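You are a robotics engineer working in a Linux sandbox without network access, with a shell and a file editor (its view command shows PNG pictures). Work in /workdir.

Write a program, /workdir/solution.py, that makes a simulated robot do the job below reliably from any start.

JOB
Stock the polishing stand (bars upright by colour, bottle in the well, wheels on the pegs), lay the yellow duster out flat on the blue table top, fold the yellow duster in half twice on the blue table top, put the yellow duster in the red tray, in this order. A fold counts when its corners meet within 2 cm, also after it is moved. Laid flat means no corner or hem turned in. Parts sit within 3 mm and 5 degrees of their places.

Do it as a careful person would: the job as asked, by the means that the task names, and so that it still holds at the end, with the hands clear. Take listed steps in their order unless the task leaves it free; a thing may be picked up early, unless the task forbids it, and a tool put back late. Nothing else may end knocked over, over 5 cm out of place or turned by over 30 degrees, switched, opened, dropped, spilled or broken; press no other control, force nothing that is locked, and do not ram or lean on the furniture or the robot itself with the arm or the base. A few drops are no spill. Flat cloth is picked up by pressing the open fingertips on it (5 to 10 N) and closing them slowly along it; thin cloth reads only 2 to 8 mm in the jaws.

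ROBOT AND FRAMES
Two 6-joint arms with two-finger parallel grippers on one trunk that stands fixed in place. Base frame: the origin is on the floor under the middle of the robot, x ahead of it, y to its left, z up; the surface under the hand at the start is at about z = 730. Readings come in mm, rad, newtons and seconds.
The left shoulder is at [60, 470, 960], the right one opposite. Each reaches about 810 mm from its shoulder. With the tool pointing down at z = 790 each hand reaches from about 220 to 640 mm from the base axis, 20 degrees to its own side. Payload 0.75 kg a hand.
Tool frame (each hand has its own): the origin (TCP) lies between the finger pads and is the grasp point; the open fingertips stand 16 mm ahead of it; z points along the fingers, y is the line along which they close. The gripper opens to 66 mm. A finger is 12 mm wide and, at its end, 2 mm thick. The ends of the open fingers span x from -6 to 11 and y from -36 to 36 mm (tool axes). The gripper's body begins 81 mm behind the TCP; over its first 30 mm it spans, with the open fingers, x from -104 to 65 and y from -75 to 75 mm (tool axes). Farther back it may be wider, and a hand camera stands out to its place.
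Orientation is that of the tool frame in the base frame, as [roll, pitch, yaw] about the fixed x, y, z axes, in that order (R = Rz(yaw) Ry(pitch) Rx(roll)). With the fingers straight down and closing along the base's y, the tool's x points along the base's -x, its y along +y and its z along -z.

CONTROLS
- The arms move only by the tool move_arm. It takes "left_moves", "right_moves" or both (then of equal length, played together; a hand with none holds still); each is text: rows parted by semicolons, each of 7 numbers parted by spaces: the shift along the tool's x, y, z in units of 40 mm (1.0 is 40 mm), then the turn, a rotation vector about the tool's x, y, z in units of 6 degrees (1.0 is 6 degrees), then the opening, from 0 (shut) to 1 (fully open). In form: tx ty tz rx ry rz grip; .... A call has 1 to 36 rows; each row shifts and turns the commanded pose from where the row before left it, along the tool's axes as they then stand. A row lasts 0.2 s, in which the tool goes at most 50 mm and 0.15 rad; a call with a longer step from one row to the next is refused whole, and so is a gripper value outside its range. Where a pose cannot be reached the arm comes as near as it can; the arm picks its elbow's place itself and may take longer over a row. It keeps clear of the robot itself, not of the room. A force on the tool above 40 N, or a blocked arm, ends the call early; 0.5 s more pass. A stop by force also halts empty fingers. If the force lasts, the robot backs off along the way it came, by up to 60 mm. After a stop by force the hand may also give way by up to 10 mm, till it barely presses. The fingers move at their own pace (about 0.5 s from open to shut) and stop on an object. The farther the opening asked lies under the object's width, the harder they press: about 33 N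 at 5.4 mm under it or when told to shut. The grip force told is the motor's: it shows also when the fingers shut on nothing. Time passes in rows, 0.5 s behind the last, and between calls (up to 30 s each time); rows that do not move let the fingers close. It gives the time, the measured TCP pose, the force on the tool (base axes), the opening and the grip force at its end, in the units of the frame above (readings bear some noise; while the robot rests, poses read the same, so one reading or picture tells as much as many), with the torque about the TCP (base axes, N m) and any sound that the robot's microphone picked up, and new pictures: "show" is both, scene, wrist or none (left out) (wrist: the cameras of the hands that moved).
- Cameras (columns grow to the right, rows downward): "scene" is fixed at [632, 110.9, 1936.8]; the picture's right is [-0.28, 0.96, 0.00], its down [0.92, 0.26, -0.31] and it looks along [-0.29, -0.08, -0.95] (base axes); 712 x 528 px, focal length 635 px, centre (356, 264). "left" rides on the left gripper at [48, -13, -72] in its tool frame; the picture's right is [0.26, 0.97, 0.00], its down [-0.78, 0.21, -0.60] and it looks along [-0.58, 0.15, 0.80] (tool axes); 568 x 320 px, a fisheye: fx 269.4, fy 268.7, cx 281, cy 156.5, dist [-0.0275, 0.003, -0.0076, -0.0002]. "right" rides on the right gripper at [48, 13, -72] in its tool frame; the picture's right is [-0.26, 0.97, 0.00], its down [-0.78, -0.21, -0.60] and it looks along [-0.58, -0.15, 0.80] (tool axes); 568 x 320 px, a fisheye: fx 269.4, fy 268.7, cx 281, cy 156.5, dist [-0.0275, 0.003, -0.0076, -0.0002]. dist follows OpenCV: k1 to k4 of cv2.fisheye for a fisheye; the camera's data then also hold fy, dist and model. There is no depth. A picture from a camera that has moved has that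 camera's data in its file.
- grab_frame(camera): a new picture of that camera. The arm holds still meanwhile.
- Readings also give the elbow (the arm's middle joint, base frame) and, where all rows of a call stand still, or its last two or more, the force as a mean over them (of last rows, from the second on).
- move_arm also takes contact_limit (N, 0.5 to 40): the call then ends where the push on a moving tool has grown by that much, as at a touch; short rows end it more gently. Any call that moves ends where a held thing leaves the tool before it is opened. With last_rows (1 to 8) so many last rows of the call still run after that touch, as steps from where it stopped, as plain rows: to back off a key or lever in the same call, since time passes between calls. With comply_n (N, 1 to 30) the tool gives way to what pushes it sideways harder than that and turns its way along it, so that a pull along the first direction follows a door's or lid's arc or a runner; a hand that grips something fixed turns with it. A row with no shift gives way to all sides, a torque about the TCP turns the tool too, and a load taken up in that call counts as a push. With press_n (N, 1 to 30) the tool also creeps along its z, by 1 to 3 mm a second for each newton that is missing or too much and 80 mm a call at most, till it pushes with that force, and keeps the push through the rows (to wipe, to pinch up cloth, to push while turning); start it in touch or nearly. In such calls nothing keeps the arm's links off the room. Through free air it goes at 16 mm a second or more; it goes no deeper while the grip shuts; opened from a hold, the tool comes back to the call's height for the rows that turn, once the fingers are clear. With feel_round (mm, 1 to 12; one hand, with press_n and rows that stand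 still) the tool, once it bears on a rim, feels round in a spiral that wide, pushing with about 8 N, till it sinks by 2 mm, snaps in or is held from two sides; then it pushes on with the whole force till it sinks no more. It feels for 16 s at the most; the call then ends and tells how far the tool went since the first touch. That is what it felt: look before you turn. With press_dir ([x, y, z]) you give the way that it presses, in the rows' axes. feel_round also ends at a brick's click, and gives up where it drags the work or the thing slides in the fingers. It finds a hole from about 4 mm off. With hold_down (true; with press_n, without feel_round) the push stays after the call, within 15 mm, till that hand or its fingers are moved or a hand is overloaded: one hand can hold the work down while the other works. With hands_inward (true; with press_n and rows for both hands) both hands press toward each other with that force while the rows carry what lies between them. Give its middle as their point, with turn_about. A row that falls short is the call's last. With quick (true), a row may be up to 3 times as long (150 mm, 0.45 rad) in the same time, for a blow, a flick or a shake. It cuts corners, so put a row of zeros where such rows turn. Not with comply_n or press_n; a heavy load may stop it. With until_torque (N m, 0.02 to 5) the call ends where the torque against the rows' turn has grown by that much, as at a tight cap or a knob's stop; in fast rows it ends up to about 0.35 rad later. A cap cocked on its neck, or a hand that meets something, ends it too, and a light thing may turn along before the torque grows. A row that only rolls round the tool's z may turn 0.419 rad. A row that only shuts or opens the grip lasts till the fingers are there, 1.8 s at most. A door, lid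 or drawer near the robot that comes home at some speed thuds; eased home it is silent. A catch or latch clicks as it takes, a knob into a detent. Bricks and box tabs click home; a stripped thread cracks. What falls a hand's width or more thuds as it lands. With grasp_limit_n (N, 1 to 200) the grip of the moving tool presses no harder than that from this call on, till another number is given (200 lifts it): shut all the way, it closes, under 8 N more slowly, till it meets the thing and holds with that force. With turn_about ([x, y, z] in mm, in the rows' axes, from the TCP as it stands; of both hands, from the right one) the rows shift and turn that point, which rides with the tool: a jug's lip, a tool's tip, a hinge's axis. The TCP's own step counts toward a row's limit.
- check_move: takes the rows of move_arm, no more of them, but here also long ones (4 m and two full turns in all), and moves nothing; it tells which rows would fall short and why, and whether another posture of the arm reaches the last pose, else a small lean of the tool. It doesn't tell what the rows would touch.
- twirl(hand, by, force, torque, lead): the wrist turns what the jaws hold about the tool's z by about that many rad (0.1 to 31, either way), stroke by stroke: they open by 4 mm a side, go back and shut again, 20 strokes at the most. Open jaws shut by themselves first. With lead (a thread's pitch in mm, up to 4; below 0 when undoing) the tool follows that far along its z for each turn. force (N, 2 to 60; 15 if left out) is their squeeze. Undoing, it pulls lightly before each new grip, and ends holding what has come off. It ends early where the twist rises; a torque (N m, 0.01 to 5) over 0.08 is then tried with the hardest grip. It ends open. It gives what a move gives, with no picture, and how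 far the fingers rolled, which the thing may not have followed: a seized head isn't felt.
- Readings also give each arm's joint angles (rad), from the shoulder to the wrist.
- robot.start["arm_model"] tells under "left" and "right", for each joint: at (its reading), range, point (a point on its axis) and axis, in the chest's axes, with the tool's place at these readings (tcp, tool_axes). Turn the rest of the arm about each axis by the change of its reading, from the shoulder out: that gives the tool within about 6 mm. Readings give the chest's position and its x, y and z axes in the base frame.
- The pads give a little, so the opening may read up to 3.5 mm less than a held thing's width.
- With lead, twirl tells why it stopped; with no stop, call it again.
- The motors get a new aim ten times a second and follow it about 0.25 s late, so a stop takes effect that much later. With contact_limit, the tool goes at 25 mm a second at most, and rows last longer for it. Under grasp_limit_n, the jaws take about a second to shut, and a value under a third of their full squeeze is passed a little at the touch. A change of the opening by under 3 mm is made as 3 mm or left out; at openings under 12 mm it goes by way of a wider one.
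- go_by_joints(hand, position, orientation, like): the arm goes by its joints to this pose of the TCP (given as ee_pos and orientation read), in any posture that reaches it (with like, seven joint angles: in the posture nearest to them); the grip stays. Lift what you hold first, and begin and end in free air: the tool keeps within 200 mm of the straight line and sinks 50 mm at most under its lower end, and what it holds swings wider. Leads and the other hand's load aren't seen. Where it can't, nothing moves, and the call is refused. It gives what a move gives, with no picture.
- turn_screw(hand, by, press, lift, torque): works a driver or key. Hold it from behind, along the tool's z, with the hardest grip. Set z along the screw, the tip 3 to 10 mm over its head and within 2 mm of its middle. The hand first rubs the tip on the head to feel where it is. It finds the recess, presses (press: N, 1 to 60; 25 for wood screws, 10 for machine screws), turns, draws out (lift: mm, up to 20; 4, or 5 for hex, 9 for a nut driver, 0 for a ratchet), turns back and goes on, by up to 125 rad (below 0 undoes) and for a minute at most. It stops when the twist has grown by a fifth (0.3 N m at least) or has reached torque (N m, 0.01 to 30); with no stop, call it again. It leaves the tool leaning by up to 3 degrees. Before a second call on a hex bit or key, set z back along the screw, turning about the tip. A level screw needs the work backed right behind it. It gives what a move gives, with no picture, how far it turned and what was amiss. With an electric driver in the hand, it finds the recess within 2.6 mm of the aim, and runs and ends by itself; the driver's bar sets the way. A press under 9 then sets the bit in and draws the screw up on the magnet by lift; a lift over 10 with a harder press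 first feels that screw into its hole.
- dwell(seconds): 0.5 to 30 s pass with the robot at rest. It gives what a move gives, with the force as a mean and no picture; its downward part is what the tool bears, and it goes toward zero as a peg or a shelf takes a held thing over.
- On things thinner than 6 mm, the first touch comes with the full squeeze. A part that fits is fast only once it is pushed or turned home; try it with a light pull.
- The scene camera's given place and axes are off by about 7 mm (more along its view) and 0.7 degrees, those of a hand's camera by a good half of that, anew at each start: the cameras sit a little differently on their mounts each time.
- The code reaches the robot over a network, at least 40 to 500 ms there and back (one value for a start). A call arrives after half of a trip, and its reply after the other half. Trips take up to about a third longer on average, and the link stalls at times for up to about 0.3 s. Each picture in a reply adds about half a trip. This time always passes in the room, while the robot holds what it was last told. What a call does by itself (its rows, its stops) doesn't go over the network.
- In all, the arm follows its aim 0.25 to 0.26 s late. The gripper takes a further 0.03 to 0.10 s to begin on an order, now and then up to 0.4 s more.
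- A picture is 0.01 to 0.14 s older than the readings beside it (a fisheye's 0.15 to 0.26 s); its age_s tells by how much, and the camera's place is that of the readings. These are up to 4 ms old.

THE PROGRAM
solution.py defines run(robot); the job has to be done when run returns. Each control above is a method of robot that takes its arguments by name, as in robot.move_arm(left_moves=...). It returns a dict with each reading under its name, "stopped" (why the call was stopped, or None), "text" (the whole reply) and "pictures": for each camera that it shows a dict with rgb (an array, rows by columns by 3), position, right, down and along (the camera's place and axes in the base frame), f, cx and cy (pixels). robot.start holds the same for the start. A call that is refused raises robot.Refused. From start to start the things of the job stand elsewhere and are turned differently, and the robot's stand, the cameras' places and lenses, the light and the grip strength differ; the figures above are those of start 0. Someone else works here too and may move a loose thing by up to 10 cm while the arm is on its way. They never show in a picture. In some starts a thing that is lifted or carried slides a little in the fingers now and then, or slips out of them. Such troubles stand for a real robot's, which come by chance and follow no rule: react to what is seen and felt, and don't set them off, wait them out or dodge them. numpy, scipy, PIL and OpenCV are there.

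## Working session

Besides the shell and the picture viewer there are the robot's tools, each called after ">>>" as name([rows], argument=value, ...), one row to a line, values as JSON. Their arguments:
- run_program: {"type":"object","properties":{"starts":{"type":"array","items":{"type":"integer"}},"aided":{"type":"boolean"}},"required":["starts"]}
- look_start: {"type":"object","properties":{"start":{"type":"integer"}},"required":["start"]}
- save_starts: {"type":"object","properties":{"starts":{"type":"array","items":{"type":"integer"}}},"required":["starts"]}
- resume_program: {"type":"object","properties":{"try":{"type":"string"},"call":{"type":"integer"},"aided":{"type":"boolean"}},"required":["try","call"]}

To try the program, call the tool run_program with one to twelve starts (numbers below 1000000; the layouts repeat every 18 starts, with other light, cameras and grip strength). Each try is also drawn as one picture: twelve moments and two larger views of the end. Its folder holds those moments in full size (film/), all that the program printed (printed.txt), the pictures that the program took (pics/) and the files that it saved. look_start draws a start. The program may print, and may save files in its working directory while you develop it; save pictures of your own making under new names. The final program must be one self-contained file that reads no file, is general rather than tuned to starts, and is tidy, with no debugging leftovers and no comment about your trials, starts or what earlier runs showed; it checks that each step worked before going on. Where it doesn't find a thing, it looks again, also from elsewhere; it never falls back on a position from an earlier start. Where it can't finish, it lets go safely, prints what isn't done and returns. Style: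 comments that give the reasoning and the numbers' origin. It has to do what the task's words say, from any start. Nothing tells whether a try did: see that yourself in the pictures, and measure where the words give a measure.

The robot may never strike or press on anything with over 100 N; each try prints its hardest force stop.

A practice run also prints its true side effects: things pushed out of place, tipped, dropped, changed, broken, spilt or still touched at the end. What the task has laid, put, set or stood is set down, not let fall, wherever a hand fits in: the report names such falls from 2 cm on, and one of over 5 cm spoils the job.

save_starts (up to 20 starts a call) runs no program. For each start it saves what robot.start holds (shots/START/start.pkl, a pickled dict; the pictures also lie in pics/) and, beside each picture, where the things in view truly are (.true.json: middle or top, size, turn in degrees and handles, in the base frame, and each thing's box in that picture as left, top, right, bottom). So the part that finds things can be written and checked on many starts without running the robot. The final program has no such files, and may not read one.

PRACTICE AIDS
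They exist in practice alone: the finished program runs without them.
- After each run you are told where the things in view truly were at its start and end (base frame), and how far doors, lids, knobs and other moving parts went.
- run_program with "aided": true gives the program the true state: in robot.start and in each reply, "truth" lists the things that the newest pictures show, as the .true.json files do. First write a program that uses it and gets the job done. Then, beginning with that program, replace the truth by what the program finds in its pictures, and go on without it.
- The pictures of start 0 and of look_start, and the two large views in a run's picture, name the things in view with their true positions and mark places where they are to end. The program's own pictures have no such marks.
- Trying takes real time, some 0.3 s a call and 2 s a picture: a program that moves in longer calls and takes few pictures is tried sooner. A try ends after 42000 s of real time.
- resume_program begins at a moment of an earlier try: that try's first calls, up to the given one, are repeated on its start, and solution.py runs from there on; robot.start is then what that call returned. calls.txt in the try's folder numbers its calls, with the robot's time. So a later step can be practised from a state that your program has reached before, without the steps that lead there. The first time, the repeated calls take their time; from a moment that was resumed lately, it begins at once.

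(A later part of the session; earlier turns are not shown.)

```bash
cd /workdir && cat src/50_stock.py
```

```text
# ---------------------------------------------------------------- stocking the stand

SYMMETRIES = {"bar": [np.eye(3), np.diag([-1, -1, 1]), np.diag([1, -1, -1]), np.diag([-1, 1, -1])],
              "bottle": [rot_z(k * 15 * DEG) for k in range(24)]}
SYMMETRIES["wheel"] = SYMMETRIES["bottle"]
# N. The plastic bottle gets a light grip; a wheel needs a firm one, or the peg's top tips it in the jaws.
SQUEEZE = {"bar": 28.0, "bottle": 20.0, "wheel": 40.0}


class Grip:
    """A way to hold a kind of part: `tool` is the tool's pose in the part's frame."""

    def __init__(self, kind, heading, lean):
        # The fingers cross the part's axis at `cross` and end `beyond` it: high on a bar and clear of
        # the rack, on the bottle's straight side, and with 3 mm to spare under them on a wheel.
        cross, beyond = {"bar": (23.0, 12.0), "bottle": (2.0, 12.0), "wheel": (1.5, 5.5)}[kind]
        if lean < -40 * DEG:
            beyond = 5.0                # these grips are for a fallen part, which lies low
        R = hand_turn(heading, lean)
        self.tool = Pose(cross * UP + R @ (-TIP_X, 0, beyond - TIP), R)
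        self.width = np.ptp(SHAPES[kind] @ R[:, 1])
        self.opening = min(FULL_OPEN, self.width + 16)
        self.square = abs(np.sin(2 * heading)) < 0.1


# Leaning forward lengthens the reach. A fallen part is stood up by leaning from +42 to -48 degrees.
LEANS = np.radians([0, 8, 16, 24, 31, 37, 42, 46, 50, -12, -24, -36, -48, -90])
# Where a bar's faces can't be got at, it is taken across a diagonal and moved into the open.
DIAGONAL = np.arctan2(11, 17)
GRIPS = {kind: [Grip(kind, heading, lean) for lean in LEANS for heading in headings]
         for kind, headings in (("bar", (0, np.pi / 2, DIAGONAL, -DIAGONAL)), ("bottle", [0]), ("wheel", [0]))}


def hovering(tool, height):
    """The tool drawn back along the fingers till their tips are so high over the table."""
    tips = tool((TIP_X, 0, TIP))[2] - TABLE_Z
    return tool.backed(max(0.0, height - tips) / -tool.R[2, 2])


class Seat:
    """A part's place. `rim` is how far over it the part meets the pocket, well or peg."""

    def __init__(self, colour, pose, rim=0.0):
        self.colour, self.pose, self.rim = colour, pose, rim


class Stocker(Pilot):

    def tag_colours(self):
        """The colour of each pocket's tag."""
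        order = max(itertools.permutations(range(3)), key=lambda order: self.tag_votes[range(3), order].sum())
        return [BAR_COLOURS[k] for k in order]

    def seats(self):
        """Bars, bottle, wheels. The far seats come first, so that no filled one is in the hand's way."""
        def seat(colour, xy, top):
            return Seat(colour, self.stand * Pose((*xy, PLATE_TOP - SHAPES[KINDS[colour]][:, 2].min())), top - PLATE_TOP)

        def far_first(seats):
            return sorted(seats, key=lambda seat: -norm(seat.pose.p - self.right.shoulder))

        return (far_first([seat(colour, pocket, RACK_TOP) for colour, pocket in zip(self.tag_colours(), POCKETS)])
                + [seat("red", WELL, RACK_TOP)] + far_first([seat("grey", peg, PEG_TOP) for peg in PEGS]))

    def merit(self, arm, tool, opening, underside, columns):
        """How well a hand fits at a pose, and the gap that it leaves to other things; None if it can't be there."""
        if abs(tool.R[2, 1]) > 0.2 or tool.R[2, 2] > -0.55 or arm.room(tool) < 0:
            return None
        hover = hovering(tool, FLIGHT)
        room = min(arm.room(pose) for pose in (tool, hover, tool.raised(FLIGHT)))
        points = hand_points(opening)
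        if room < 0 or tool(points)[:, 2].min() < underside + 2 or tool(HAND_BODY)[:, 2].min() < underside + 12:
            return None
        gap = min(columns.clearance(pose(points)) for pose in (tool, tool.toward(hover, 0.5), hover))
        q = arm.solve(tool)
        lean = np.arccos(min(1.0, -tool.R[2, 2]))
        return min(gap, 14) + 30 * min(room, 0.2) - 7 * lean - 2 * abs(q[3]) - 1.5 * abs(q[5]), gap

    def holds(self, part, pose, spare, least, among=None):
        """For each arm and grip, or for those `among`, the best tool pose at a part's pose, with a gap of at least `least`."""
        columns, best = self.obstacles(part), {}
        underside = pose(SHAPES[part.kind])[:, 2].min()
        for (arm, grip), turn in itertools.product(among or itertools.product(self.arms, GRIPS[part.kind]), SYMMETRIES[part.kind]):
            tool = pose * Pose(R=turn) * grip.tool
            merit = self.merit(arm, tool, min(grip.width + spare, FULL_OPEN), underside, columns)
            if merit and merit[1] >= least and merit[0] > best.get((arm, grip), (-99,))[0]:
                best[arm, grip] = merit[0], tool
        return best

    def free_spots(self, part):
        """Places on the table where a part can be set down to be taken anew, the roomiest nearby first."""
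        columns, spots = self.obstacles(part), []
        for x, y in itertools.product(range(-190, 120, 40), range(-440, 200, 40)):
            spot = self.table((x, y, 0))
            gap = min(columns.clearance(spot[None]), norm(self.heap - spot).min(initial=999))
            if gap > 55 and not self.on_stand(spot, 45) and norm(spot - self.tray.p) > TRAY_HALF:
                spots.append((min(gap, 110) - 0.08 * norm(spot - part.pose.p), spot[:2]))
        return [spot for _, spot in sorted(spots, key=lambda pair: -pair[0])[:30]]

    def plan(self, part, seat):
        """The next carry on the way to the seat: arm, grip, the tool's pose at both ends, and the goal."""
        def carry(picks, puts, goal):
            common = [key for key in picks if key in puts and (key[1].square or goal is not seat)]
            if common:
                key = max(common, key=lambda key: picks[key][0] + puts[key][0] + 30 * key[1].square)
                return (*key, picks[key][1], puts[key][1], goal)
            return None

        for least in (7.0, 2.0):
            picks, finals = self.holds(part, part.pose, 16, least), self.holds(part, seat.pose, 8, least)
            if carry(picks, finals, seat):
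                return carry(picks, finals, seat)
            # No one grip suits both ends: go by way of a free spot, turning the part or standing it up.
            yaws = self.stand.yaw + np.radians((0, 90, 45, 135) if part.kind == "bar" else [0])
            spots = self.free_spots(part) if picks and finals else []
            for spot, yaw in itertools.product(spots, yaws):
                stop = Seat(part.colour, resting(part.kind, *spot, yaw))
                first = carry(picks, self.holds(part, stop.pose, 16, 10.0, picks), stop)
                if first and carry(self.holds(part, stop.pose, 16, 10.0, finals), finals, seat):
                    return first
            for spot in [] if part.upright else spots:
                standing = self.holds(part, resting(part.kind, *spot), 16, 10.0)
                for yaw in np.radians(range(0, 360, 45)) if standing else ():
                    stop = Seat(part.colour, Pose(at(spot, part.pose.p[2] - TABLE_Z), rot_z(yaw) @ part.pose.R))
                    first = carry(picks, self.holds(part, stop.pose, 16, 10.0, picks), stop)
                    if first and carry(self.holds(part, stop.pose, 16, 10.0, standing), standing, stop):
                        return first
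        return None

    def inspect(self, spot):
        """Look at a spot of the table with the nearer hand's camera."""
        arm = min(self.arms, key=lambda arm: norm(arm.shoulder - spot))
        for yaw, lean in ((0, 0), (0, 25), (70, 0), (-70, 0), (130, 0), (-130, 0)):
            pose = self.viewpoint(arm, spot, np.arctan2(*(spot - arm.shoulder)[1::-1]) + yaw * DEG, lean * DEG, 200)
            if pose:
                self.park(self.other(arm))
                self.fly(arm, pose, opening=FULL_OPEN)
                self.notice(self.look(arm))
                return

    def search(self, colour):
        """Look for loose parts of a colour: from above, then with the hands out of the way, then with them."""
        def found():
            return [part for part in self.loose if part.colour == colour]

        self.notice(self.look())
        if not found():
            self.park()
            self.notice(self.look())
        for y, x in itertools.product(range(-400, 401, 160), (-150, 60)):
            if not found():
                self.inspect(self.table((x, y, 0)))
        for part in found():
            if not part.upright:        # so may one look that stands at the picture's rim
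                self.inspect(part.pose.p)
        return found()

    def pick(self, arm, part, grip, tool):
        """Take a part. Returns it as last seen, or None if it isn't where the plan had it or isn't gripped."""
        self.park(self.other(arm))
        top = part.points[:, 2].max() - TABLE_Z
        self.fly(arm, hovering(tool, FLIGHT + 10), opening=FULL_OPEN)
        for height in (top + 14, 0):
            view = self.look(arm)
            near = [new for new in (self.notice(view) if height else []) if new.colour == part.colour
                    and norm(new.pose.p - part.pose.p) < 15]
            seen = near[0] if near else tracked(view, part)
            turns = [rotvec(seen.pose.R @ turn @ part.pose.R.T) for turn in SYMMETRIES[part.kind]] if seen else [UP]
            turn = min(turns, key=norm) * (part.kind == "bar" or not part.upright)
            self.loose = [other for other in self.loose if other is not part and other is not seen] + [seen] * bool(seen)
            if not seen or norm(turn) > 15 * DEG:
                note("pick: not seen or turned", part.colour, turn)
                self.go(arm, hovering(tool, FLIGHT + 10))
                return None
            note("pick: seen", part.colour, seen.match, seen.pose.p - part.pose.p, turn[2] / DEG)
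            turn = rot_z(turn[2])
            tool, part = Pose(seen.pose.p + turn @ (tool.p - part.pose.p), turn @ tool.R), seen
            if height:
                self.go(arm, hovering(tool, height), speed=15, opening=grip.opening)
        self.go(arm, tool.backed(8), speed=10)
        self.go(arm, tool, speed=5)
        self.hold_still({arm: 0}, 2, grasp_limit_n=SQUEEZE[part.kind])
        note("pick: shut", arm.width, grip.width, arm.pose.p - tool.p)
        if not (-7 if grip.square else -25) < arm.width - grip.width < 2.5:
            self.hold_still({arm: grip.opening})
            self.go(arm, hovering(tool, FLIGHT + 10), speed=15)
            return None
        return part

    def held_pose(self, view, part, held):
        """Where the part sits in the tool frame, given where it last sat; None if the picture doesn't tell.

        Between the jaws it can slide along the tool's x and z, and turn about y.
        """
        view, hand, shape = copy.copy(view), view.arm.pose, COLOURED[part.kind]
        view.clear = view.clear.copy()
        for colour, (_, y) in zip(self.tag_colours(), POCKETS):
            if colour == part.colour:   # the tag would pass for a piece of the bar
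                view.cover(self.stand(box_points(*TAG_X, y - TAG_HALF, y + TAG_HALF, RACK_TOP, RACK_TOP)), 6)

        def slid(start):
            return lambda v: hand * Pose(v[:3], rot(v[3:])) * start

        def spread(mm, degrees):
            return mm, 0.7, mm, 0.7 * DEG, degrees * DEG, 0.7 * DEG

        down = -hand.R[2] * (1, 0, 1)
        starts = [Pose(slide * down + (x, 0, 0), rot_y(turn * DEG)) * held for slide, x, turn in
                  ((0, 0, 0), (5, 0, 0), (11, 0, 0), (3, 5, 0), (0, -5, 0), (-7, 0, 0), (18, 0, 0), (26, 0, 0), (2, 0, 10), (2, 0, -10))]
        near = grown(view.silhouette(hand(held(SHAPES[part.kind]))), 50) & view.clear
        outlines = [Outline(view, blob) for blob, _ in itertools.islice(patches(view, part.colour, near), int(part.kind != "wheel"))]
        starts[1:1] = [hand.inv() * outline.fit(shape, slid(held), spread(10, 15)) for outline in outlines]
        best, score = None, 0.35
        for start in starts:
            pose, share = sharpened(view, part.kind, slid(start), spread(3, 2), (7, 4, 2, 2))
            # Edges of the background can fit a pose as well, so a larger change has to fit better.
            sits = hand.inv() * pose
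            share -= min(0.15, norm(sits.p - held.p) / 80 + norm(rotvec(sits.R @ held.R.T)) / 2)
            if share > score and all(outline.match(pose(shape)) > 0.7 for outline in outlines):
                best, score = sits, share
            if score > 0.7:
                break
        note("held", score, best and (best.p - held.p, rotvec(best.R @ held.R.T) / DEG))
        return best

    def stand_shift(self, view, hidden):
        """What carries the stand from its calibrated place to where this picture has it."""
        for body in [hidden] + [part.points for part in self.seated + self.loose]:
            view.cover(body, 4)
        guess = self.seen_from(view, "stand")
        x, hits, sought = fit_edges(view, STAND_EDGES, lambda x: guess.moved(x[:3], x[3:]),
                                    [2.0] * 3 + [0.3 * DEG] * 3, (6, 4, 2, 2))
        note("stand shift", hits, sought, x[:3], x[3:] / DEG)
        if hits < max(25, 0.5 * sought):
            return Pose()
        return view.pose * guess.moved(x[:3], x[3:]).inv() * self.stand.inv()

    def lower(self, arm, tool, rim):
        """Take the held part down to where the tool is at `tool`. True if it gets there."""
        def over():
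            return arm.pose.p[2] - tool.p[2]

        def aside():
            return norm((arm.pose.p - tool.p)[:2])

        # Each call starts from the measured pose, so short steps take out the joints' lag. They all
        # go down: after a step up the shoulder would stick while the wrist swings the part outward.
        self.go(arm, tool.raised(rim + 15), speed=10)
        while over() > rim + 4.5 and arm.width > 10:
            before = over()
            if self.play({arm: [tool.raised(before - 4.0)]}) or (over() > before - 0.3 and arm.force[2] > 20):
                return False
        note("entry", arm.pose.p - tool.raised(rim).p)
        if aside() > 5 or arm.width < 10:
            return False
        self.press(arm, 4, over())
        if over() > rim - 6 > 0 and aside() < 4 and arm.width > 10:
            self.hold_still({arm: 0}, 3, press_n=5, press_dir=list(arm.aim_R.T @ -UP), feel_round=4)
            note("felt", arm.pose.p - tool.p)
        if 2.5 < over() < max(rim - 6, 10) and arm.width > 10:
            self.press(arm, 10, over())
        note("down", arm.pose.p - tool.p)
        return over() < max(5.0, 0.3 * rim) and aside() < 6 and arm.width > 10

    def refuge(self, arm, part, held):
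        """A place to set the held part down: upright in a free spot, else back where it came from."""
        columns = self.obstacles()
        for spot, yaw in itertools.product(self.free_spots(part), np.radians(range(0, 360, 30))):
            pose = resting(part.kind, *spot, yaw)
            merit = self.merit(arm, pose * held.inv(), FULL_OPEN, TABLE_Z, columns)
            if merit and merit[1] > 5 and arm.room(pose * held.inv()) > 0.05:
                return Seat(part.colour, pose)
        return Seat(part.colour, part.pose)

    def put(self, arm, part, grip, tool, seat):
        """Carry the part just gripped to a seat and leave it there. False if it has to be found anew."""
        held, aim = grip.tool.inv(), tool * grip.tool.inv()
        shape = SHAPES[part.kind]
        held = Pose(arm.pose.inv()(part.pose.p) * (1, 0, 1), held.R)
        self.loose = [other for other in self.loose if other is not part]
        # Straight up, unless something stands so close that the part is better drawn out along the fingers.
        here, columns = arm.pose, self.obstacles()
        gaps = [columns.clearance(pose(held(shape))) for pose in (here.raised(30), here.backed(30))]
        self.go(arm, here.raised(FLIGHT) if gaps[0] > min(8.0, gaps[1]) else here.backed(FLIGHT), speed=20)
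        for tries_left in range(5, -1, -1):
            # A part that has turned in the jaws may have put its seat out of reach.
            if tries_left == 1 or arm.room(aim * held.inv()) < -0.04:
                seat = self.refuge(arm, part, held)
                aim = seat.pose
            # From back along the fingers the camera has both the part and the stand in view.
            tool = aim * held.inv()
            if arm.width > 10:
                self.fly(arm, tool.backed((seat.rim + 32) / -tool.R[2, 2]), held(shape))
            if arm.width < 10:
                note("dropped")
                self.hold_still({arm: FULL_OPEN})
                self.park(arm)
                return False
            view = self.look(arm)
            held = self.held_pose(view, part, held) or held
            shift = self.stand_shift(view, arm.pose(held(shape))) if seat.rim else Pose()
            tool = shift * aim * held.inv()
            if tries_left and arm.room(aim * held.inv()) < -0.04:
                continue
            self.go(arm, Pose(at(tool.p, arm.pose.p[2] - TABLE_Z), tool.R), speed=15)
            if self.lower(arm, tool, seat.rim) or not tries_left:
                break
            self.go(arm, tool.raised(seat.rim + 32), speed=10)
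        self.hold_still({arm: min(FULL_OPEN, grip.width + (8 if seat.rim else 16))}, 2)
        self.go(arm, hovering(tool, aim(shape)[:, 2].max() - TABLE_Z + 20), speed=10)
        self.go(arm, hovering(tool, FLIGHT + 10), opening=FULL_OPEN)
        placed = Part(part.colour, aim)
        if seat.rim and tracked(self.look(arm), Part(part.colour, shift * aim)):
            self.seated.append(placed)
            return True
        if not seat.rim:
            self.loose.append(placed)
        return False

    def fill(self, seat):
        for _ in range(10):
            plans = [(part, self.plan(part, seat)) for part in self.search(seat.colour)]
            plans = [(part, plan) for part, plan in plans if plan]
            if not plans:
                continue
            part, (arm, grip, pick, put, goal) = max(plans, key=lambda pair: pair[1][4] is seat)
            note("PLAN", part.colour, part.pose.p, arm.name, "lean", np.arccos(-pick.R[2, 2]) / DEG, "width", grip.width, "direct", goal is seat)
            part = self.pick(arm, part, grip, pick)
            if part and self.put(arm, part, grip, put, goal):
                return
        raise Failed("a %s is not in the stand" % KINDS[seat.colour])

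    def stock(self):
        if not any(self.find_tray(self.look()) for _ in range(3)):
            raise Failed("the tray was not found")
        for seat in self.seats():
            self.fill(seat)
        self.park()
```

```bash
cd /workdir && cat >> dev/folds.py <<'EOF'
def t2(w, cloth, span=52., stop=38., back=45., thick=4., top=70., tag='t2'):
    arm, (middle, ahead, size) = w.left, cloth.frame()
    edge, out = cloth.end(left_of(ahead), size[0], middle, 60)
    w.straddle(arm, cloth.nearest(edge), -out, span, END_OUT, thick); cloth_truth(w, "pinched!")
    way, start = w.tray.R[:2, 1], tips(arm)[:2]
    end, heading = w.tray.p[:2] + stop * way, heading_of(arm.pose) + angle_of(way) - angle_of(out)
    w.carry(arm, [at(start + 5 * out, 50), at(end - 130 * way, top), at(end - 50 * way, top - 10), at(end - 10 * way, 35), at(end, 20)], heading, 12)
    cloth_truth(w, "laid")
    w.press(arm, PRESS, 10); pin = tips(arm) - np.r_[arm.width / 2 * way, 0]; level = arm.pose.R; cloth_truth(w, "down!")
    widths = np.linspace(13, back, 8)
    w.stroke(arm, [w.pinning(pin, level, way, width, thick) for width in widths], widths, PRESS); cloth_truth(w, "opened!")
    w.go(arm, hovering(arm.pose, FLIGHT), speed=15)
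    return rel(w, tag)
def dab(w, cloth, back=8., force=10., places=((-37, 50), (0, 25), (37, 50)), tag='dab'):
    arm, (middle, ahead, size) = w.left, cloth.frame()
    edge, out = cloth.end(left_of(ahead), size[0], middle, 60)
    for aside, span in places:
        pose = w.pinch_pose(arm, edge - back * out + aside * left_of(out), out, span=span)
        w.fly(arm, hovering(pose, 45), opening=span); w.go(arm, hovering(pose, 20), speed=15); w.press(arm, force, 14)
        note('dab', tips(arm) - (0, 0, 730)); w.go(arm, hovering(pose, 45), speed=15)
    return rel(w, tag)
EOF
cat > dev/queue.txt <<'EOF'
t2(w, c)
c = dab(w, c); t2(w, c)
G(END_TAB=-10.); c = f2(w, c); c = sm(w, c, -Y, [(25,85,15),(-45,75,15)], 10.); c = dab(w, c); t2(w, c)
EOF
./b.sh main_k5; cat dev/fk.sh; grep -h '^\[.*= ' runs/096*/out.txt runs/097*/out.txt | cut -c1-200
```

```text
#!/bin/sh
for r in "$@"; do for d in /workdir/runs/$r*; do echo == ${d##*/}; grep -v "CHECKPOINT\|RECT\|File\|\^\|~\|pressed\|spot\|resumed\|\] start" $d/out.txt | sed -E 's/^\[([0-9]+) [^]]*\]/\1/; s/ +/ /g; s/, /,/g; s/CLOTH //; s/sides \[[^]]*\]//; s/open .*//; s/m,a,s=c.frame.*w.park\(\);//' | tr -d "'" | cut -c1-150; done; done
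[281 0s 2w] = start [[-140, -145, 1], [138, -146, 6], [145, 147, 3], [-144, 140, 2]] top 14 {} [291. 292.] -3
[300 711s 218w] = f1p [[-66, -146, 1], [-58, -144, 1], [-60, 146, 1], [-69, 144, 3]] top 15 {'10': 8, '32': 9} [144. 296.] 1
[317 756s 340w] = f2 [[-65, -73, 1], [-57, -72, 1], [-55, -55, 25], [-64, -73, 19]] top 30 32 [145. 148.] 1
[329 793s 450w] = s2 [[-67, -72, 2], [-59, -71, 1], [-60, -60, 14], [-66, -75, 5]] top 27 18 [146. 149.] 0
[336 815s 494w] = s3 [[-67, -73, 1], [-59, -72, 1], [-61, -62, 13], [-66, -76, 5]] top 26 17 [146. 149.] 1
[352 860s 613w] = t1 [[-69, -74, 9], [-60, -75, 5], [-65, -60, 17], [-68, -75, 12]] top 26 20 [147. 148.] -2
[364 891s 689w] = crease [[-69, -75, 8], [-61, -74, 5], [-68, -62, 17], [-68, -77, 12]] top 24 18 [147. 148.] -8
[301 0s 134w] = start [[-66, -145, 1], [-59, -144, 1], [-61, 147, 1], [-67, 144, 3]] top 15 {'10': 7, '32': 7} [144. 295.] 1
[315 745s 199w] = f2 [[-67, -73, 2], [-60, -72, 1], [-54, -53, 22], [-59, -73, 19]] top 33 31 [144. 149.] 0
[327 782s 260w] = s2 [[-68, -72, 3], [-61, -71, 1], [-58, -58, 13], [-62, -75, 8]] top 29 20 [145. 150.] -1
[334 804s 295w] = s3 [[-68, -72, 2], [-62, -71, 1], [-59, -59, 14], [-62, -75, 8]] top 28 20 [145. 149.] -1
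[349 851s 358w] = crease [[-70, -72, 3], [-63, -71, 1], [-58, -63, 14], [-62, -76, 7]] top 25 18 [147. 149.] -4
[365 895s 436w] = t1 [[-72, -74, 8], [-66, -73, 5], [-67, -53, 17], [-64, -70, 11]] top 25 23 [147. 151.] -8
[377 927s 506w] = crease [[-73, -55, 11], [-67, -56, 5], [-67, -53, 33], [-62, -57, 16]] top 33 28 [151. 135.] 6
```

>>> resume_program(try="086_start0", call=334, aided=true)

```text
start 0: the program ran to its end; ended at 853 s after 17 calls; force stops 0; side effects: none; picture: runs/098_start0/film.png
truly, at the start (base frame, mm): compound bar middle [380.0, -221.0, 766.0], turned -118.0 degrees; compound bar middle [386.0, -277.0, 766.0], turned 44.0 degrees; compound bar middle [316.0, 28.0, 766.0], turned 109.0 degrees; felt wheel middle [332.0, -69.0, 739.0], turned 58.0 degrees; felt wheel middle [305.0, -216.0, 739.0], turned 76.0 degrees; felt wheel middle [303.0, -331.0, 739.0], turned 110.0 degrees; polish bottle middle [433.0, -381.0, 770.0], turned -48.0 degrees; yellow duster middle [505.0, 97.0, 750.0], its own corners [[527.0, 59.0, 731.0], [508.0, -37.0, 733.0], [458.0, 104.0, 799.0], [561.0, 197.0, 731.0]], 30% lying open; blue table top top [493.0, 80.0, 730.0], turned 90.0 degrees; red tray top [450.0, 375.0, 734.0], turned 90.0 degrees; red tray middle [450.0, 375.0, 742.0], turned -90.0 degrees
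truly, at the end (base frame, mm): compound bar middle [562.0, -142.0, 774.0], turned -91.0 degrees; compound bar middle [563.0, -201.0, 774.0], turned 90.0 degrees; compound bar middle [563.0, -263.0, 774.0], turned 90.0 degrees; felt wheel middle [500.0, -146.0, 747.0], turned 20.0 degrees; felt wheel middle [500.0, -314.0, 747.0], turned 47.0 degrees; felt wheel middle [500.0, -230.0, 747.0], turned 88.0 degrees; polish bottle middle [561.0, -330.0, 778.0], turned -1.0 degrees; yellow duster middle [444.0, 375.0, 739.0], its own corners [[372.0, 306.0, 737.0], [371.0, 305.0, 735.0], [371.0, 320.0, 745.0], [378.0, 304.0, 745.0]], 26% lying open; blue table top top [493.0, 80.0, 730.0], turned 90.0 degrees; red tray top [453.0, 393.0, 734.0], turned 90.0 degrees; brown spares box left lid wing middle [332.0, -685.0, 731.0], turned to 0.0 degrees (shut 90.0, open 0.0); white tray middle [192.0, 682.0, 740.0], turned 0.0 degrees; brown spares box lid flap middle [428.0, -587.0, 731.0], turned to 0.0 degrees (shut 90.0, open 0.0); brown spares box lid middle [428.0, -688.0, 731.0], turned to 0.0 degrees (shut 90.0, open 0.0); brown spares box left back ear middle [322.0, -795.0, 731.0], turned to 0.0 degrees (shut 90.0, open 0.0); clothes brush middle [202.0, 870.0, 778.0], turned 14.0 degrees
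truly, parts that move: brown spares box left lid wing turns from 90 (shut) to 0 (open) degrees: 0 at the start, 0 to 0 on the way, 0 at the end; brown spares box lid flap turns from 90 (shut) to 0 (open) degrees: 0 at the start, 0 to 0 on the way, 0 at the end; brown spares box lid turns from 90 (shut) to 0 (open) degrees: 0 at the start, 0 to 0 on the way, 0 at the end; brown spares box left back ear turns from 90 (shut) to 0 (open) degrees: 0 at the start, 0 to 0 on the way, 0 at the end; brown spares box back wall turns from 90 (shut) to 0 (open) degrees: -0 at the start, -0 to -0 on the way, -0 at the end
```

>>> resume_program(try="086_start0", call=334, aided=true)

```text
start 0: the program ran to its end; ended at 887 s after 31 calls; force stops 0; side effects: none; picture: runs/099_start0/film.png
truly, at the start (base frame, mm): compound bar middle [380.0, -221.0, 766.0], turned -118.0 degrees; compound bar middle [386.0, -277.0, 766.0], turned 44.0 degrees; compound bar middle [316.0, 28.0, 766.0], turned 109.0 degrees; felt wheel middle [332.0, -69.0, 739.0], turned 58.0 degrees; felt wheel middle [305.0, -216.0, 739.0], turned 76.0 degrees; felt wheel middle [303.0, -331.0, 739.0], turned 110.0 degrees; polish bottle middle [433.0, -381.0, 770.0], turned -48.0 degrees; yellow duster middle [505.0, 97.0, 750.0], its own corners [[527.0, 59.0, 731.0], [508.0, -37.0, 733.0], [458.0, 104.0, 799.0], [561.0, 197.0, 731.0]], 30% lying open; blue table top top [493.0, 80.0, 730.0], turned 90.0 degrees; red tray top [450.0, 375.0, 734.0], turned 90.0 degrees; red tray middle [450.0, 375.0, 742.0], turned -90.0 degrees
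truly, at the end (base frame, mm): compound bar middle [562.0, -142.0, 774.0], turned -91.0 degrees; compound bar middle [563.0, -201.0, 774.0], turned 90.0 degrees; compound bar middle [563.0, -263.0, 774.0], turned 90.0 degrees; felt wheel middle [500.0, -146.0, 747.0], turned 20.0 degrees; felt wheel middle [500.0, -314.0, 747.0], turned 47.0 degrees; felt wheel middle [500.0, -230.0, 747.0], turned 88.0 degrees; polish bottle middle [561.0, -330.0, 778.0], turned -1.0 degrees; yellow duster middle [443.0, 374.0, 740.0], its own corners [[369.0, 307.0, 737.0], [368.0, 308.0, 735.0], [369.0, 320.0, 744.0], [375.0, 305.0, 745.0]], 25% lying open; blue table top top [493.0, 80.0, 730.0], turned 90.0 degrees; red tray top [453.0, 393.0, 734.0], turned 89.0 degrees; brown spares box left lid wing middle [332.0, -685.0, 731.0], turned to 0.0 degrees (shut 90.0, open 0.0); white tray middle [192.0, 682.0, 740.0], turned 0.0 degrees; brown spares box lid flap middle [428.0, -587.0, 731.0], turned to 0.0 degrees (shut 90.0, open 0.0); brown spares box lid middle [428.0, -688.0, 731.0], turned to 0.0 degrees (shut 90.0, open 0.0); brown spares box left back ear middle [322.0, -795.0, 731.0], turned to 0.0 degrees (shut 90.0, open 0.0); clothes brush middle [202.0, 870.0, 778.0], turned 14.0 degrees
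truly, parts that move: brown spares box left lid wing turns from 90 (shut) to 0 (open) degrees: 0 at the start, 0 to 0 on the way, 0 at the end; brown spares box lid flap turns from 90 (shut) to 0 (open) degrees: 0 at the start, 0 to 0 on the way, 0 at the end; brown spares box lid turns from 90 (shut) to 0 (open) degrees: 0 at the start, 0 to 0 on the way, 0 at the end; brown spares box left back ear turns from 90 (shut) to 0 (open) degrees: 0 at the start, 0 to 0 on the way, 0 at the end; brown spares box back wall turns from 90 (shut) to 0 (open) degrees: -0 at the start, -0 to -0 on the way, -0 at the end
```

>>> resume_program(try="093_start0", call=300, aided=true)

```text
start 0: the program ran to its end; ended at 854 s after 57 calls; force stops 0; side effects: none; picture: runs/100_start0/film.png
truly, at the start (base frame, mm): compound bar middle [380.0, -221.0, 766.0], turned -118.0 degrees; compound bar middle [386.0, -277.0, 766.0], turned 44.0 degrees; compound bar middle [316.0, 28.0, 766.0], turned 109.0 degrees; felt wheel middle [332.0, -69.0, 739.0], turned 58.0 degrees; felt wheel middle [305.0, -216.0, 739.0], turned 76.0 degrees; felt wheel middle [303.0, -331.0, 739.0], turned 110.0 degrees; polish bottle middle [433.0, -381.0, 770.0], turned -48.0 degrees; yellow duster middle [505.0, 97.0, 750.0], its own corners [[527.0, 59.0, 731.0], [508.0, -37.0, 733.0], [458.0, 104.0, 799.0], [561.0, 197.0, 731.0]], 30% lying open; blue table top top [493.0, 80.0, 730.0], turned 90.0 degrees; red tray top [450.0, 375.0, 734.0], turned 90.0 degrees; red tray middle [450.0, 375.0, 742.0], turned -90.0 degrees
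truly, at the end (base frame, mm): compound bar middle [562.0, -142.0, 774.0], turned -91.0 degrees; compound bar middle [563.0, -201.0, 774.0], turned 90.0 degrees; compound bar middle [563.0, -263.0, 774.0], turned 90.0 degrees; felt wheel middle [500.0, -146.0, 747.0], turned 20.0 degrees; felt wheel middle [500.0, -314.0, 747.0], turned 47.0 degrees; felt wheel middle [500.0, -230.0, 747.0], turned 88.0 degrees; polish bottle middle [561.0, -330.0, 778.0], turned -1.0 degrees; yellow duster middle [443.0, 381.0, 739.0], its own corners [[364.0, 324.0, 737.0], [371.0, 324.0, 735.0], [377.0, 317.0, 747.0], [374.0, 301.0, 735.0]], 27% lying open; blue table top top [493.0, 80.0, 730.0], turned 90.0 degrees; red tray top [454.0, 394.0, 734.0], turned 90.0 degrees; brown spares box left lid wing middle [332.0, -685.0, 731.0], turned to 0.0 degrees (shut 90.0, open 0.0); white tray middle [192.0, 682.0, 740.0], turned 0.0 degrees; brown spares box lid flap middle [428.0, -587.0, 731.0], turned to 0.0 degrees (shut 90.0, open 0.0); brown spares box lid middle [428.0, -688.0, 731.0], turned to 0.0 degrees (shut 90.0, open 0.0); brown spares box left back ear middle [322.0, -795.0, 731.0], turned to 0.0 degrees (shut 90.0, open 0.0); clothes brush middle [202.0, 870.0, 778.0], turned 14.0 degrees
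truly, parts that move: brown spares box left lid wing turns from 90 (shut) to 0 (open) degrees: 0 at the start, 0 to 0 on the way, 0 at the end; brown spares box lid turns from 90 (shut) to 0 (open) degrees: 0 at the start, 0 to 0 on the way, 0 at the end; brown spares box lid flap turns from 90 (shut) to 0 (open) degrees: 0 at the start, 0 to 0 on the way, 0 at the end; brown spares box left back ear turns from 90 (shut) to 0 (open) degrees: 0 at the start, 0 to 0 on the way, 0 at the end; brown spares box back wall turns from 90 (shut) to 0 (open) degrees: -0 at the start, -0 to -0 on the way, -0 at the end; brown spares box right lid wing turns from 90 (shut) to 0 (open) degrees: 0 at the start, 0 to 0 on the way, 0 at the end
```

```bash
cd /workdir; for r in 098 099 100; do grep -h -E 'JOB|\] = |pinched|laid|down!|opened!|dab|Error' runs/${r}_*/out.txt | cut -c1-190; done
```

```text
[334 0s 0w] JOB t2(w, c)
[335 0s 1w] = start [[-67, -73, 2], [-69, -72, 1], [-68, -61, 11], [-62, -74, 11]] top 28 15 [150. 149.] -4
[340 828s 22w] pinched left [361.2  52.    4.7] [ 8.3  1.7 -2.1] 9.40
[341 828s 24w] pinched! CLOTH [[286, -49, 2], [284, -47, 1], [287, -35, 11], [291, -52, 11]] sides [3, 16, 17, 11] top 29.00 open 0.23
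[344 839s 74w] laid CLOTH [[370, 295, 7], [369, 294, 5], [368, 309, 15], [376, 293, 15]] sides [2, 18, 18, 10] top 33.00 open 0.24
[346 842s 89w] down! CLOTH [[370, 295, 7], [369, 295, 5], [368, 309, 15], [376, 293, 15]] sides [2, 17, 18, 10] top 32.00 open 0.24
[348 846s 107w] opened! CLOTH [[372, 305, 7], [371, 305, 5], [371, 320, 15], [379, 304, 15]] sides [2, 18, 18, 11] top 29.00 open 0.26
[351 852s 116w] = t2 [[-68, -73, 7], [-69, -74, 5], [-70, -59, 15], [-62, -75, 15]] top 29 18 [150. 147.] -3
[334 0s 0w] JOB c = dab(w, c); t2(w, c)
[335 0s 2w] = start [[-67, -73, 2], [-69, -72, 1], [-68, -61, 11], [-62, -74, 11]] top 28 15 [150. 149.] -4
[338 824s 12w] dab [404.7  80.5   5.8]
[342 832s 29w] dab [366.7  88.1   5.6]
[346 840s 47w] dab [329.1  88.1   5.2]
[349 847s 57w] = dab [[-67, -72, 2], [-70, -70, 1], [-69, -60, 10], [-61, -74, 11]] top 25 16 [150. 149.] -6
[354 861s 79w] pinched left [365.1  51.4   4.6] [ 9.3 -0.8 -2.1] 9.10
[355 861s 82w] pinched! CLOTH [[289, -49, 2], [287, -47, 1], [290, -36, 11], [295, -52, 11]] sides [3, 15, 17, 11] top 24.00 open 0.23
[358 872s 128w] laid CLOTH [[367, 297, 7], [366, 297, 5], [366, 311, 15], [373, 295, 15]] sides [2, 17, 17, 10] top 35.00 open 0.22
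[360 875s 146w] down! CLOTH [[367, 297, 7], [366, 297, 5], [367, 311, 14], [373, 295, 15]] sides [2, 17, 17, 10] top 34.00 open 0.23
[362 879s 166w] opened! CLOTH [[369, 307, 7], [368, 307, 5], [369, 320, 14], [375, 305, 15]] sides [2, 16, 16, 10] top 30.00 open 0.25
[365 886s 175w] = t2 [[-68, -72, 7], [-70, -71, 5], [-69, -59, 14], [-62, -73, 15]] top 28 16 [147. 143.] -4
[300 0s 0w] JOB G(END_TAB=-10.); c = f2(w, c); c = sm(w, c, -Y, [(25,85,15),(-45,75,15)], 10.); c = dab(w, c); t2(w, c)
[301 0s 1w] = start [[-66, -145, 1], [-59, -144, 1], [-61, 147, 1], [-67, 144, 3]] top 15 {'10': 7, '32': 7} [144. 295.] 1
[306 726s 22w] pinched left [385.2 169.    3.5] [ 4.8  4.1 -1.1] 4.00
[307 726s 25w] pinched CLOTH [[321, -70, 1], [328, -68, 1], [354, 208, 3], [347, 214, 5]] sides [7, 277, 9, 285] top 28.00 open 0.45
[311 735s 54w] laid CLOTH [[321, -71, 1], [328, -69, 1], [340, -14, 8], [336, -4, 18]] sides [7, 57, 15, 71] top 44.00 open 0.24
[315 745s 71w] = f2 [[-70, -60, 3], [-63, -59, 1], [-55, -63, 21], [-59, -81, 11]] top 34 25 [146. 153.] 1
[327 782s 132w] = sm [[-71, -57, 3], [-65, -56, 1], [-57, -67, 12], [-62, -79, 1]] top 23 24 [148. 155.] 1
[330 792s 146w] dab [427.2  66.8   3.8]
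[334 800s 160w] dab [386.7  69.4   3.1]
[338 808s 174w] dab [351.   71.2   2.8]
[341 815s 182w] = dab [[-72, -58, 3], [-65, -56, 1], [-60, -65, 13], [-63, -80, 1]] top 22 24 [148. 157.] -1
[346 829s 206w] pinched left [391.3  32.2   4.8] [ 7.9 -0.4 -2.5] 6.40
[347 829s 210w] pinched! CLOTH [[315, -56, 3], [322, -55, 1], [326, -63, 13], [322, -79, 1]] sides [7, 15, 20, 24] top 30.00 open 0.24
[350 840s 275w] laid CLOTH [[361, 317, 7], [367, 317, 5], [373, 309, 17], [370, 294, 5]] sides [6, 16, 19, 25] top 44.00 open 0.23
[352 843s 296w] down! CLOTH [[362, 315, 7], [368, 315, 5], [374, 308, 17], [371, 293, 5]] sides [6, 15, 19, 24] top 35.00 open 0.24
[354 847s 314w] opened! CLOTH [[365, 324, 7], [371, 324, 5], [377, 317, 17], [374, 302, 5]] sides [6, 15, 19, 24] top 28.00 open 0.26
[357 853s 323w] = t2 [[-77, -55, 7], [-70, -55, 5], [-63, -62, 17], [-66, -78, 5]] top 26 25 [151. 151.] -1
```

```bash
cd /workdir
cat dev/tv.py; grep -E 'DOING|LOST|RECT|pinched|TIGHT|STOP' runs/089_start30/out.txt | sed -E 's/^\[([0-9]+) [^]]*\]/\1/; s/ +/ /g' | tail -42 | cut -c1-140
```

```text
"""python3 dev/tv.py cols res x0,x1 half_y run:nums ... : top views centred on the cloth, true corners marked"""
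import sys,re,os; sys.path.insert(0,'/workdir/dev')
from off import *
def topview(v,res,hx,hy,h=2,centre=None):
    t=[t for t in v.truth or [] if t['name']=='yellow duster']
    c=np.array(t[0]['own_corners']) if t else None
    m=cloth_in(v).frame()[0] if centre is None else centre
    xs=np.arange(-hx,hx,res)+m[0]; ys=np.arange(-hy,hy,res)+m[1]
    P=np.stack([*np.meshgrid(xs,ys,indexing='ij'),np.full((len(xs),len(ys)),730.+h)],-1)
    px=v.project(P).astype(np.float32)
    im=cv2.remap(v.rgb.astype(np.uint8),px[...,0],px[...,1],cv2.INTER_CUBIC)
    if t and not os.environ.get('NOMARK'):
        for k,p in enumerate(c):
            q=v.lift(v.project(np.array(p)),h); u=(int((q[1]-ys[0])/res),int((q[0]-xs[0])/res))
            cv2.circle(im,u,2,(255,0,255),-1); cv2.putText(im,'%d:%d'%(k,p[2]-730),(u[0]+4,u[1]-3),0,.35,(255,0,255),1)
    return im
if __name__=='__main__':
    ims=[];labels=[]; res=float(sys.argv[2]); hx,hy=map(float,sys.argv[3].split(','))
    for a in sys.argv[4:]:
        run,nums=a.split(':')
        for d in sorted(glob.glob('/workdir/runs/%s'%run) or glob.glob('/workdir/runs/%s*'%run)):
            have=[int(f.split('/v')[-1][:-4]) for f in glob.glob(d+'/v*.pkl')]
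            if nums.startswith('tag='):
                ns=[int(l[1:].split()[0]) for l in open(d+'/out.txt') if re.search(r'\] (= )?(%s)\b'%nums[4:].replace(',','|'),l)]
                ns=sorted(set(max(h for h in have if h<=n) for n in ns))
            else: ns=sorted(have) if nums=='all' else [int(n) for n in nums.split(',')]
            for n in ns:
                v=load(d+'/v%03d.pkl'%n)
                if v.name!='scene': continue
                labels.append(d.split('start')[-1]+' %d'%n); ims.append(topview(v,res,hx,hy))
    show(ims,int(sys.argv[1]),1,labels)
256 RECT [289. 266.] [ 2.3 18.7 3.6 14.6] 261.74 [(0.4, 0.9), (0.7, 0.4), (2.3, 0.1)] [(257, False), (269, False), (269, True), (294, False)
256 DOING TTWL!W!F
261 pinched left [ 3.1 -2.2 1. ] [0.4 0. 8.8] 2.70
266 pinched right [5.5 4.2 5.1] [-8.4 -6.3 8.7] 3.80
275 RECT [190.5 246.4] [9.7 3.7 2.4 3.4] 212.92 [(4.0, 0.4), (0.5, 0.6), (2.3, 0.2), (2.7, 0.0)] [(256, False), (188, False), (184, False), 
275 DOING TTWL!W!FW
280 pinched right [3.4 7. 4.1] [-1.9 -2.8 8.4] 4.30
285 pinched left [ 4.4 -4.4 4. ] [-1.9 6.2 9.1] 2.90
285 HANDS TIGHT 9.72
294 RECT [285.9 264.9] [ 6.4 12.8 7.8 3.3] 264.33 [(0.4, 0.8), (0.7, 0.5), (1.4, 0.1), (4.5, 0.0)] [(287, False), (285, True), (269, False),
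294 DOING TTWL!W!FWT
299 pinched left [ 3.9 -4.7 1.8] [0.1 0.8 9.3] 8.80
306 RECT [111.4 359.2] [21.2 10.7 0.8 3.5] 184.33 [(3.5, 0.2)] [(99, False), (180, False)]
306 DOING TTWL!W!FWTT
311 pinched left [ 2.4 -4.1 3.5] [-0.7 2.2 8.6] 3.80
318 RECT [ 91.1 351.7] [ 1.6 11.6 11. 17.3] 175.04 [(4.1, 0.5)] [(289, False)]
318 DOING TTWL!W!FWTTT
323 pinched left [ 5.5 -4.9 7.1] [-1.5 3. 8.9] 4.90
330 RECT [142.7 327.5] [ 7.9 4.7 4.3 12.1] 198.15 [(2.5, 0.7), (2.6, 0.1)] [(94, False), (205, False), (195, False), (237, False)]
330 DOING TTWL!W!FWTTTT
335 pinched left [ 6.7 -3.5 4.7] [-6. 2.3 8.9] 3.60
342 RECT [ 94.4 336.1] [ 8.2 29.6 2.8 26.3] 160.25 [] []
342 DOING TTWL!W!FWTTTTT
347 pinched left [ 3. -1.2 3.3] [ 2.5 -2.8 8.9] 3.60
354 RECT [ 98. 351.3] [1.1 8.7 0.3 0.9] 174.34 [(1.9, 0.5)] [(259, False), (143, False)]
354 DOING TTWL!W!FWTTTTTT
359 pinched left [ 3.4 -4.2 0.3] [-4.3 2.4 8.6] 2.90
366 RECT [696.5 82.5] [344. 3.2 0.7 361.6] 159.37 [(2.6, 0.5)] [(239, False)]
366 DOING TTWL!W!FWTTTTTTT
371 pinched left [ 0.9 -1.4 -0.3] [-7.4 4.4 9.5] 2.60
378 RECT [371.2 75. ] [3.9 1.6 0.7 9.1] 169.16 [(1.7, 0.6)] [(238, False), (92, False)]
378 DOING TTWL!W!FWTTTTTTTT
383 pinched left [ 1.8 -1.4 -0.4] [-8.3 4.3 8.8] 3.60
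390 RECT [111.6 345.9] [88.2 4.4 1.3 11.2] 167.10 [(3.4, 0.3)] [(247, False), (127, False)]
390 DOING TTWL!W!FWTTTTTTTTT
395 pinched left [ 3.8 -4.2 4.3] [ 4.1 -5.7 8.6] 3.20
402 RECT [128.8 352.7] [16.7 5.3 0.4 8.6] 191.80 [] []
402 DOING TTWL!W!FWTTTTTTTTTT
407 pinched left [ 4.2 -3.2 1.2] [-0.2 0. 9.3] 2.60
414 RECT [317.9 128.2] [ 2.5 2.4 48.6 50.4] 172.07 [(4.2, 0.1), (3.4, 0.0)] [(100, False), (101, False), (305, False)]
414 DOING TTWL!W!FWTTTTTTTTTTT
419 pinched left [ 3.7 -0.8 -0.5] [-3.2 2.7 8.1] 2.60
```

```bash
cd /workdir && python3 dev/tv.py 6 2.2 300,300 '089_start30:SPREAD?=all'
```

```text
Traceback (most recent call last):
  File "/workdir/dev/tv.py", line 26, in <module>
    else: ns=sorted(have) if nums=='all' else [int(n) for n in nums.split(',')]
                                               ~~~^^^
ValueError: invalid literal for int() with base 10: 'SPREAD?=all'
```

```bash
cd /workdir && python3 dev/tv.py 7 2.2 230,230 '089_start30:tag=SPREAD'
```

```text
(no output)
```

View /workdir/v/a.png

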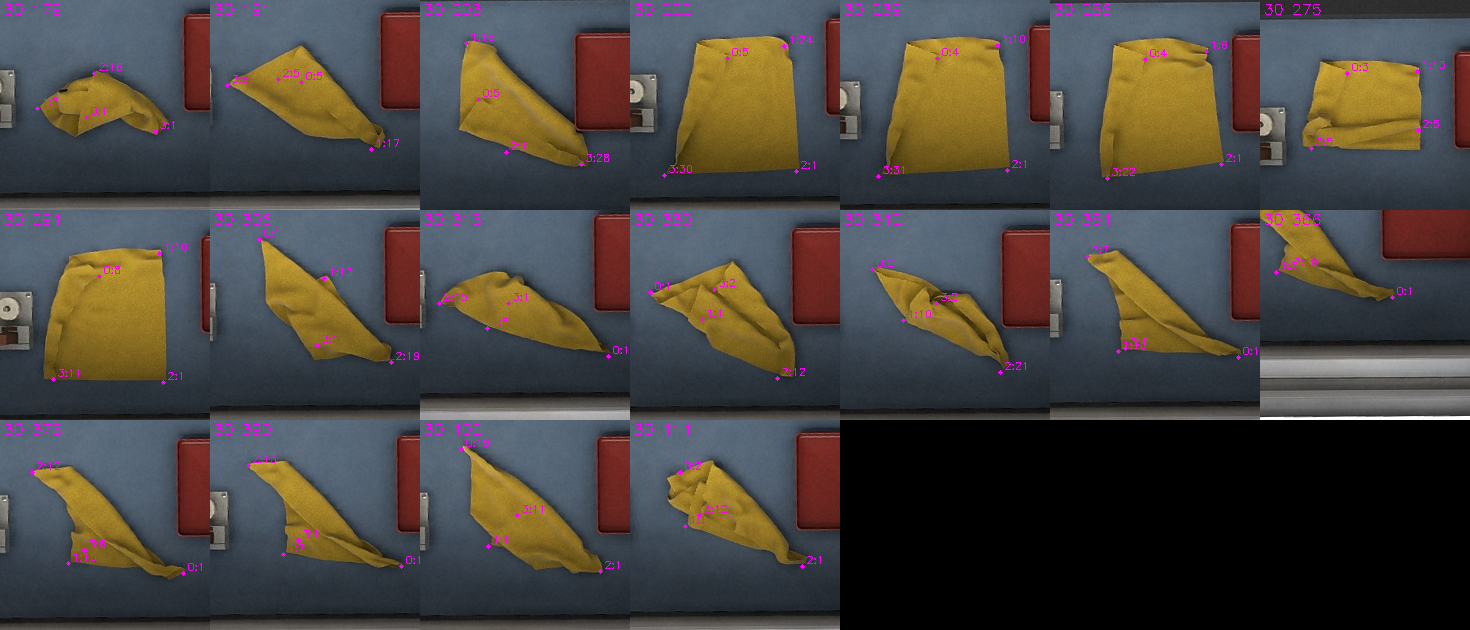

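```bash
cd /workdir && free -m; cat /sys/fs/cgroup/memory.max /sys/fs/cgroup/memory.events 2>/dev/null; tail -5 runs/089_start32/out.txt | cut -c1-200; tail -3 runs/089_start32/calls.txt | cut -c1-200; tail -5 runs/089_start32/printed.txt; tail -4 runs/039_start14/out.txt | cut -c1-200; tail -3 runs/039_start14/calls.txt | cut -c1-150; ls -la --time-style=full-iso runs/089_start32 | tail -8; df -h /workdir | tail -1; du -sh runs; python3 dev/tv.py 9 2.9 230,230 '089_start26:tag=SPREAD' '089_start28:tag=SPREAD'
```

```text
               total        used        free      shared  buff/cache   available
Mem:            3984         369        3416          13         436        3614
Swap:              0           0           0
[229 377s 485w] CHECKPOINT 
[229 377s 485w] DOING TT
[233 385s 495w] pressed left [351.3 178.5 731.5] [ 2.5 -1.   1.5] [-1.5  1.5 12.7] heading 31.90 lean 0.00
[234 388s 505w] pinched left [ 2.7 -0.3  1.5] [-0.9  1.4  8.6] 2.30
[236 395s 525w] sheet CLOTH [[468, 191, 334], [513, 190, 179], [522, 131, 131], [528, 198, 286]] sides [161, 77, 169, 77] top 448.00 open 0.11
237 399.9 s move_arm
238 402.0 s move_arm
239 404.9 s move_arm
[205 356s 423w] DOING T
[209 369s 440w] pressed left [506.3  87.5 731.9] [ 0.8 -0.7  1.9] [-5.5  6.1  8.4] heading 171.33 lean 0.00
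[210 381s 495w] pinched left [ 2.8 -2.6  1.9] [-3.7  3.2  8. ] 5.10
[212 388s 522w] hung! CLOTH [[298, -1, 157], [283, 6, 371], [244, -33, 158], [269, -8, 34]] sides [215, 220, 129, 127] top 403.00 open 0.14
215 398.8 s move_arm
216 402.8 s move_arm
217 402.9 s grab_frame
-rw-r--r--   1 agent agent  571694 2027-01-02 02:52:05.424300964 +0000 v195.pkl
-rw-r--r--   1 agent agent  571694 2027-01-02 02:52:07.758196273 +0000 v197.pkl
-rw-r--r--   1 agent agent  571695 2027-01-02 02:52:16.696541427 +0000 v203.pkl
-rw-r--r--   1 agent agent  571695 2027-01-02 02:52:40.677893669 +0000 v215.pkl
-rw-r--r--   1 agent agent 1178553 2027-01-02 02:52:44.155183516 +0000 v217.pkl
-rw-r--r--   1 agent agent 1178643 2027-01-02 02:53:46.561707453 +0000 v224.pkl
-rw-r--r--   1 agent agent 1178553 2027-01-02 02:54:12.678455813 +0000 v229.pkl
-rw-r--r--   1 agent agent 1178643 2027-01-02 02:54:53.193319082 +0000 v236.pkl
/dev/vda        252G  9.3G   72G  12% /
7.7G	runs
```

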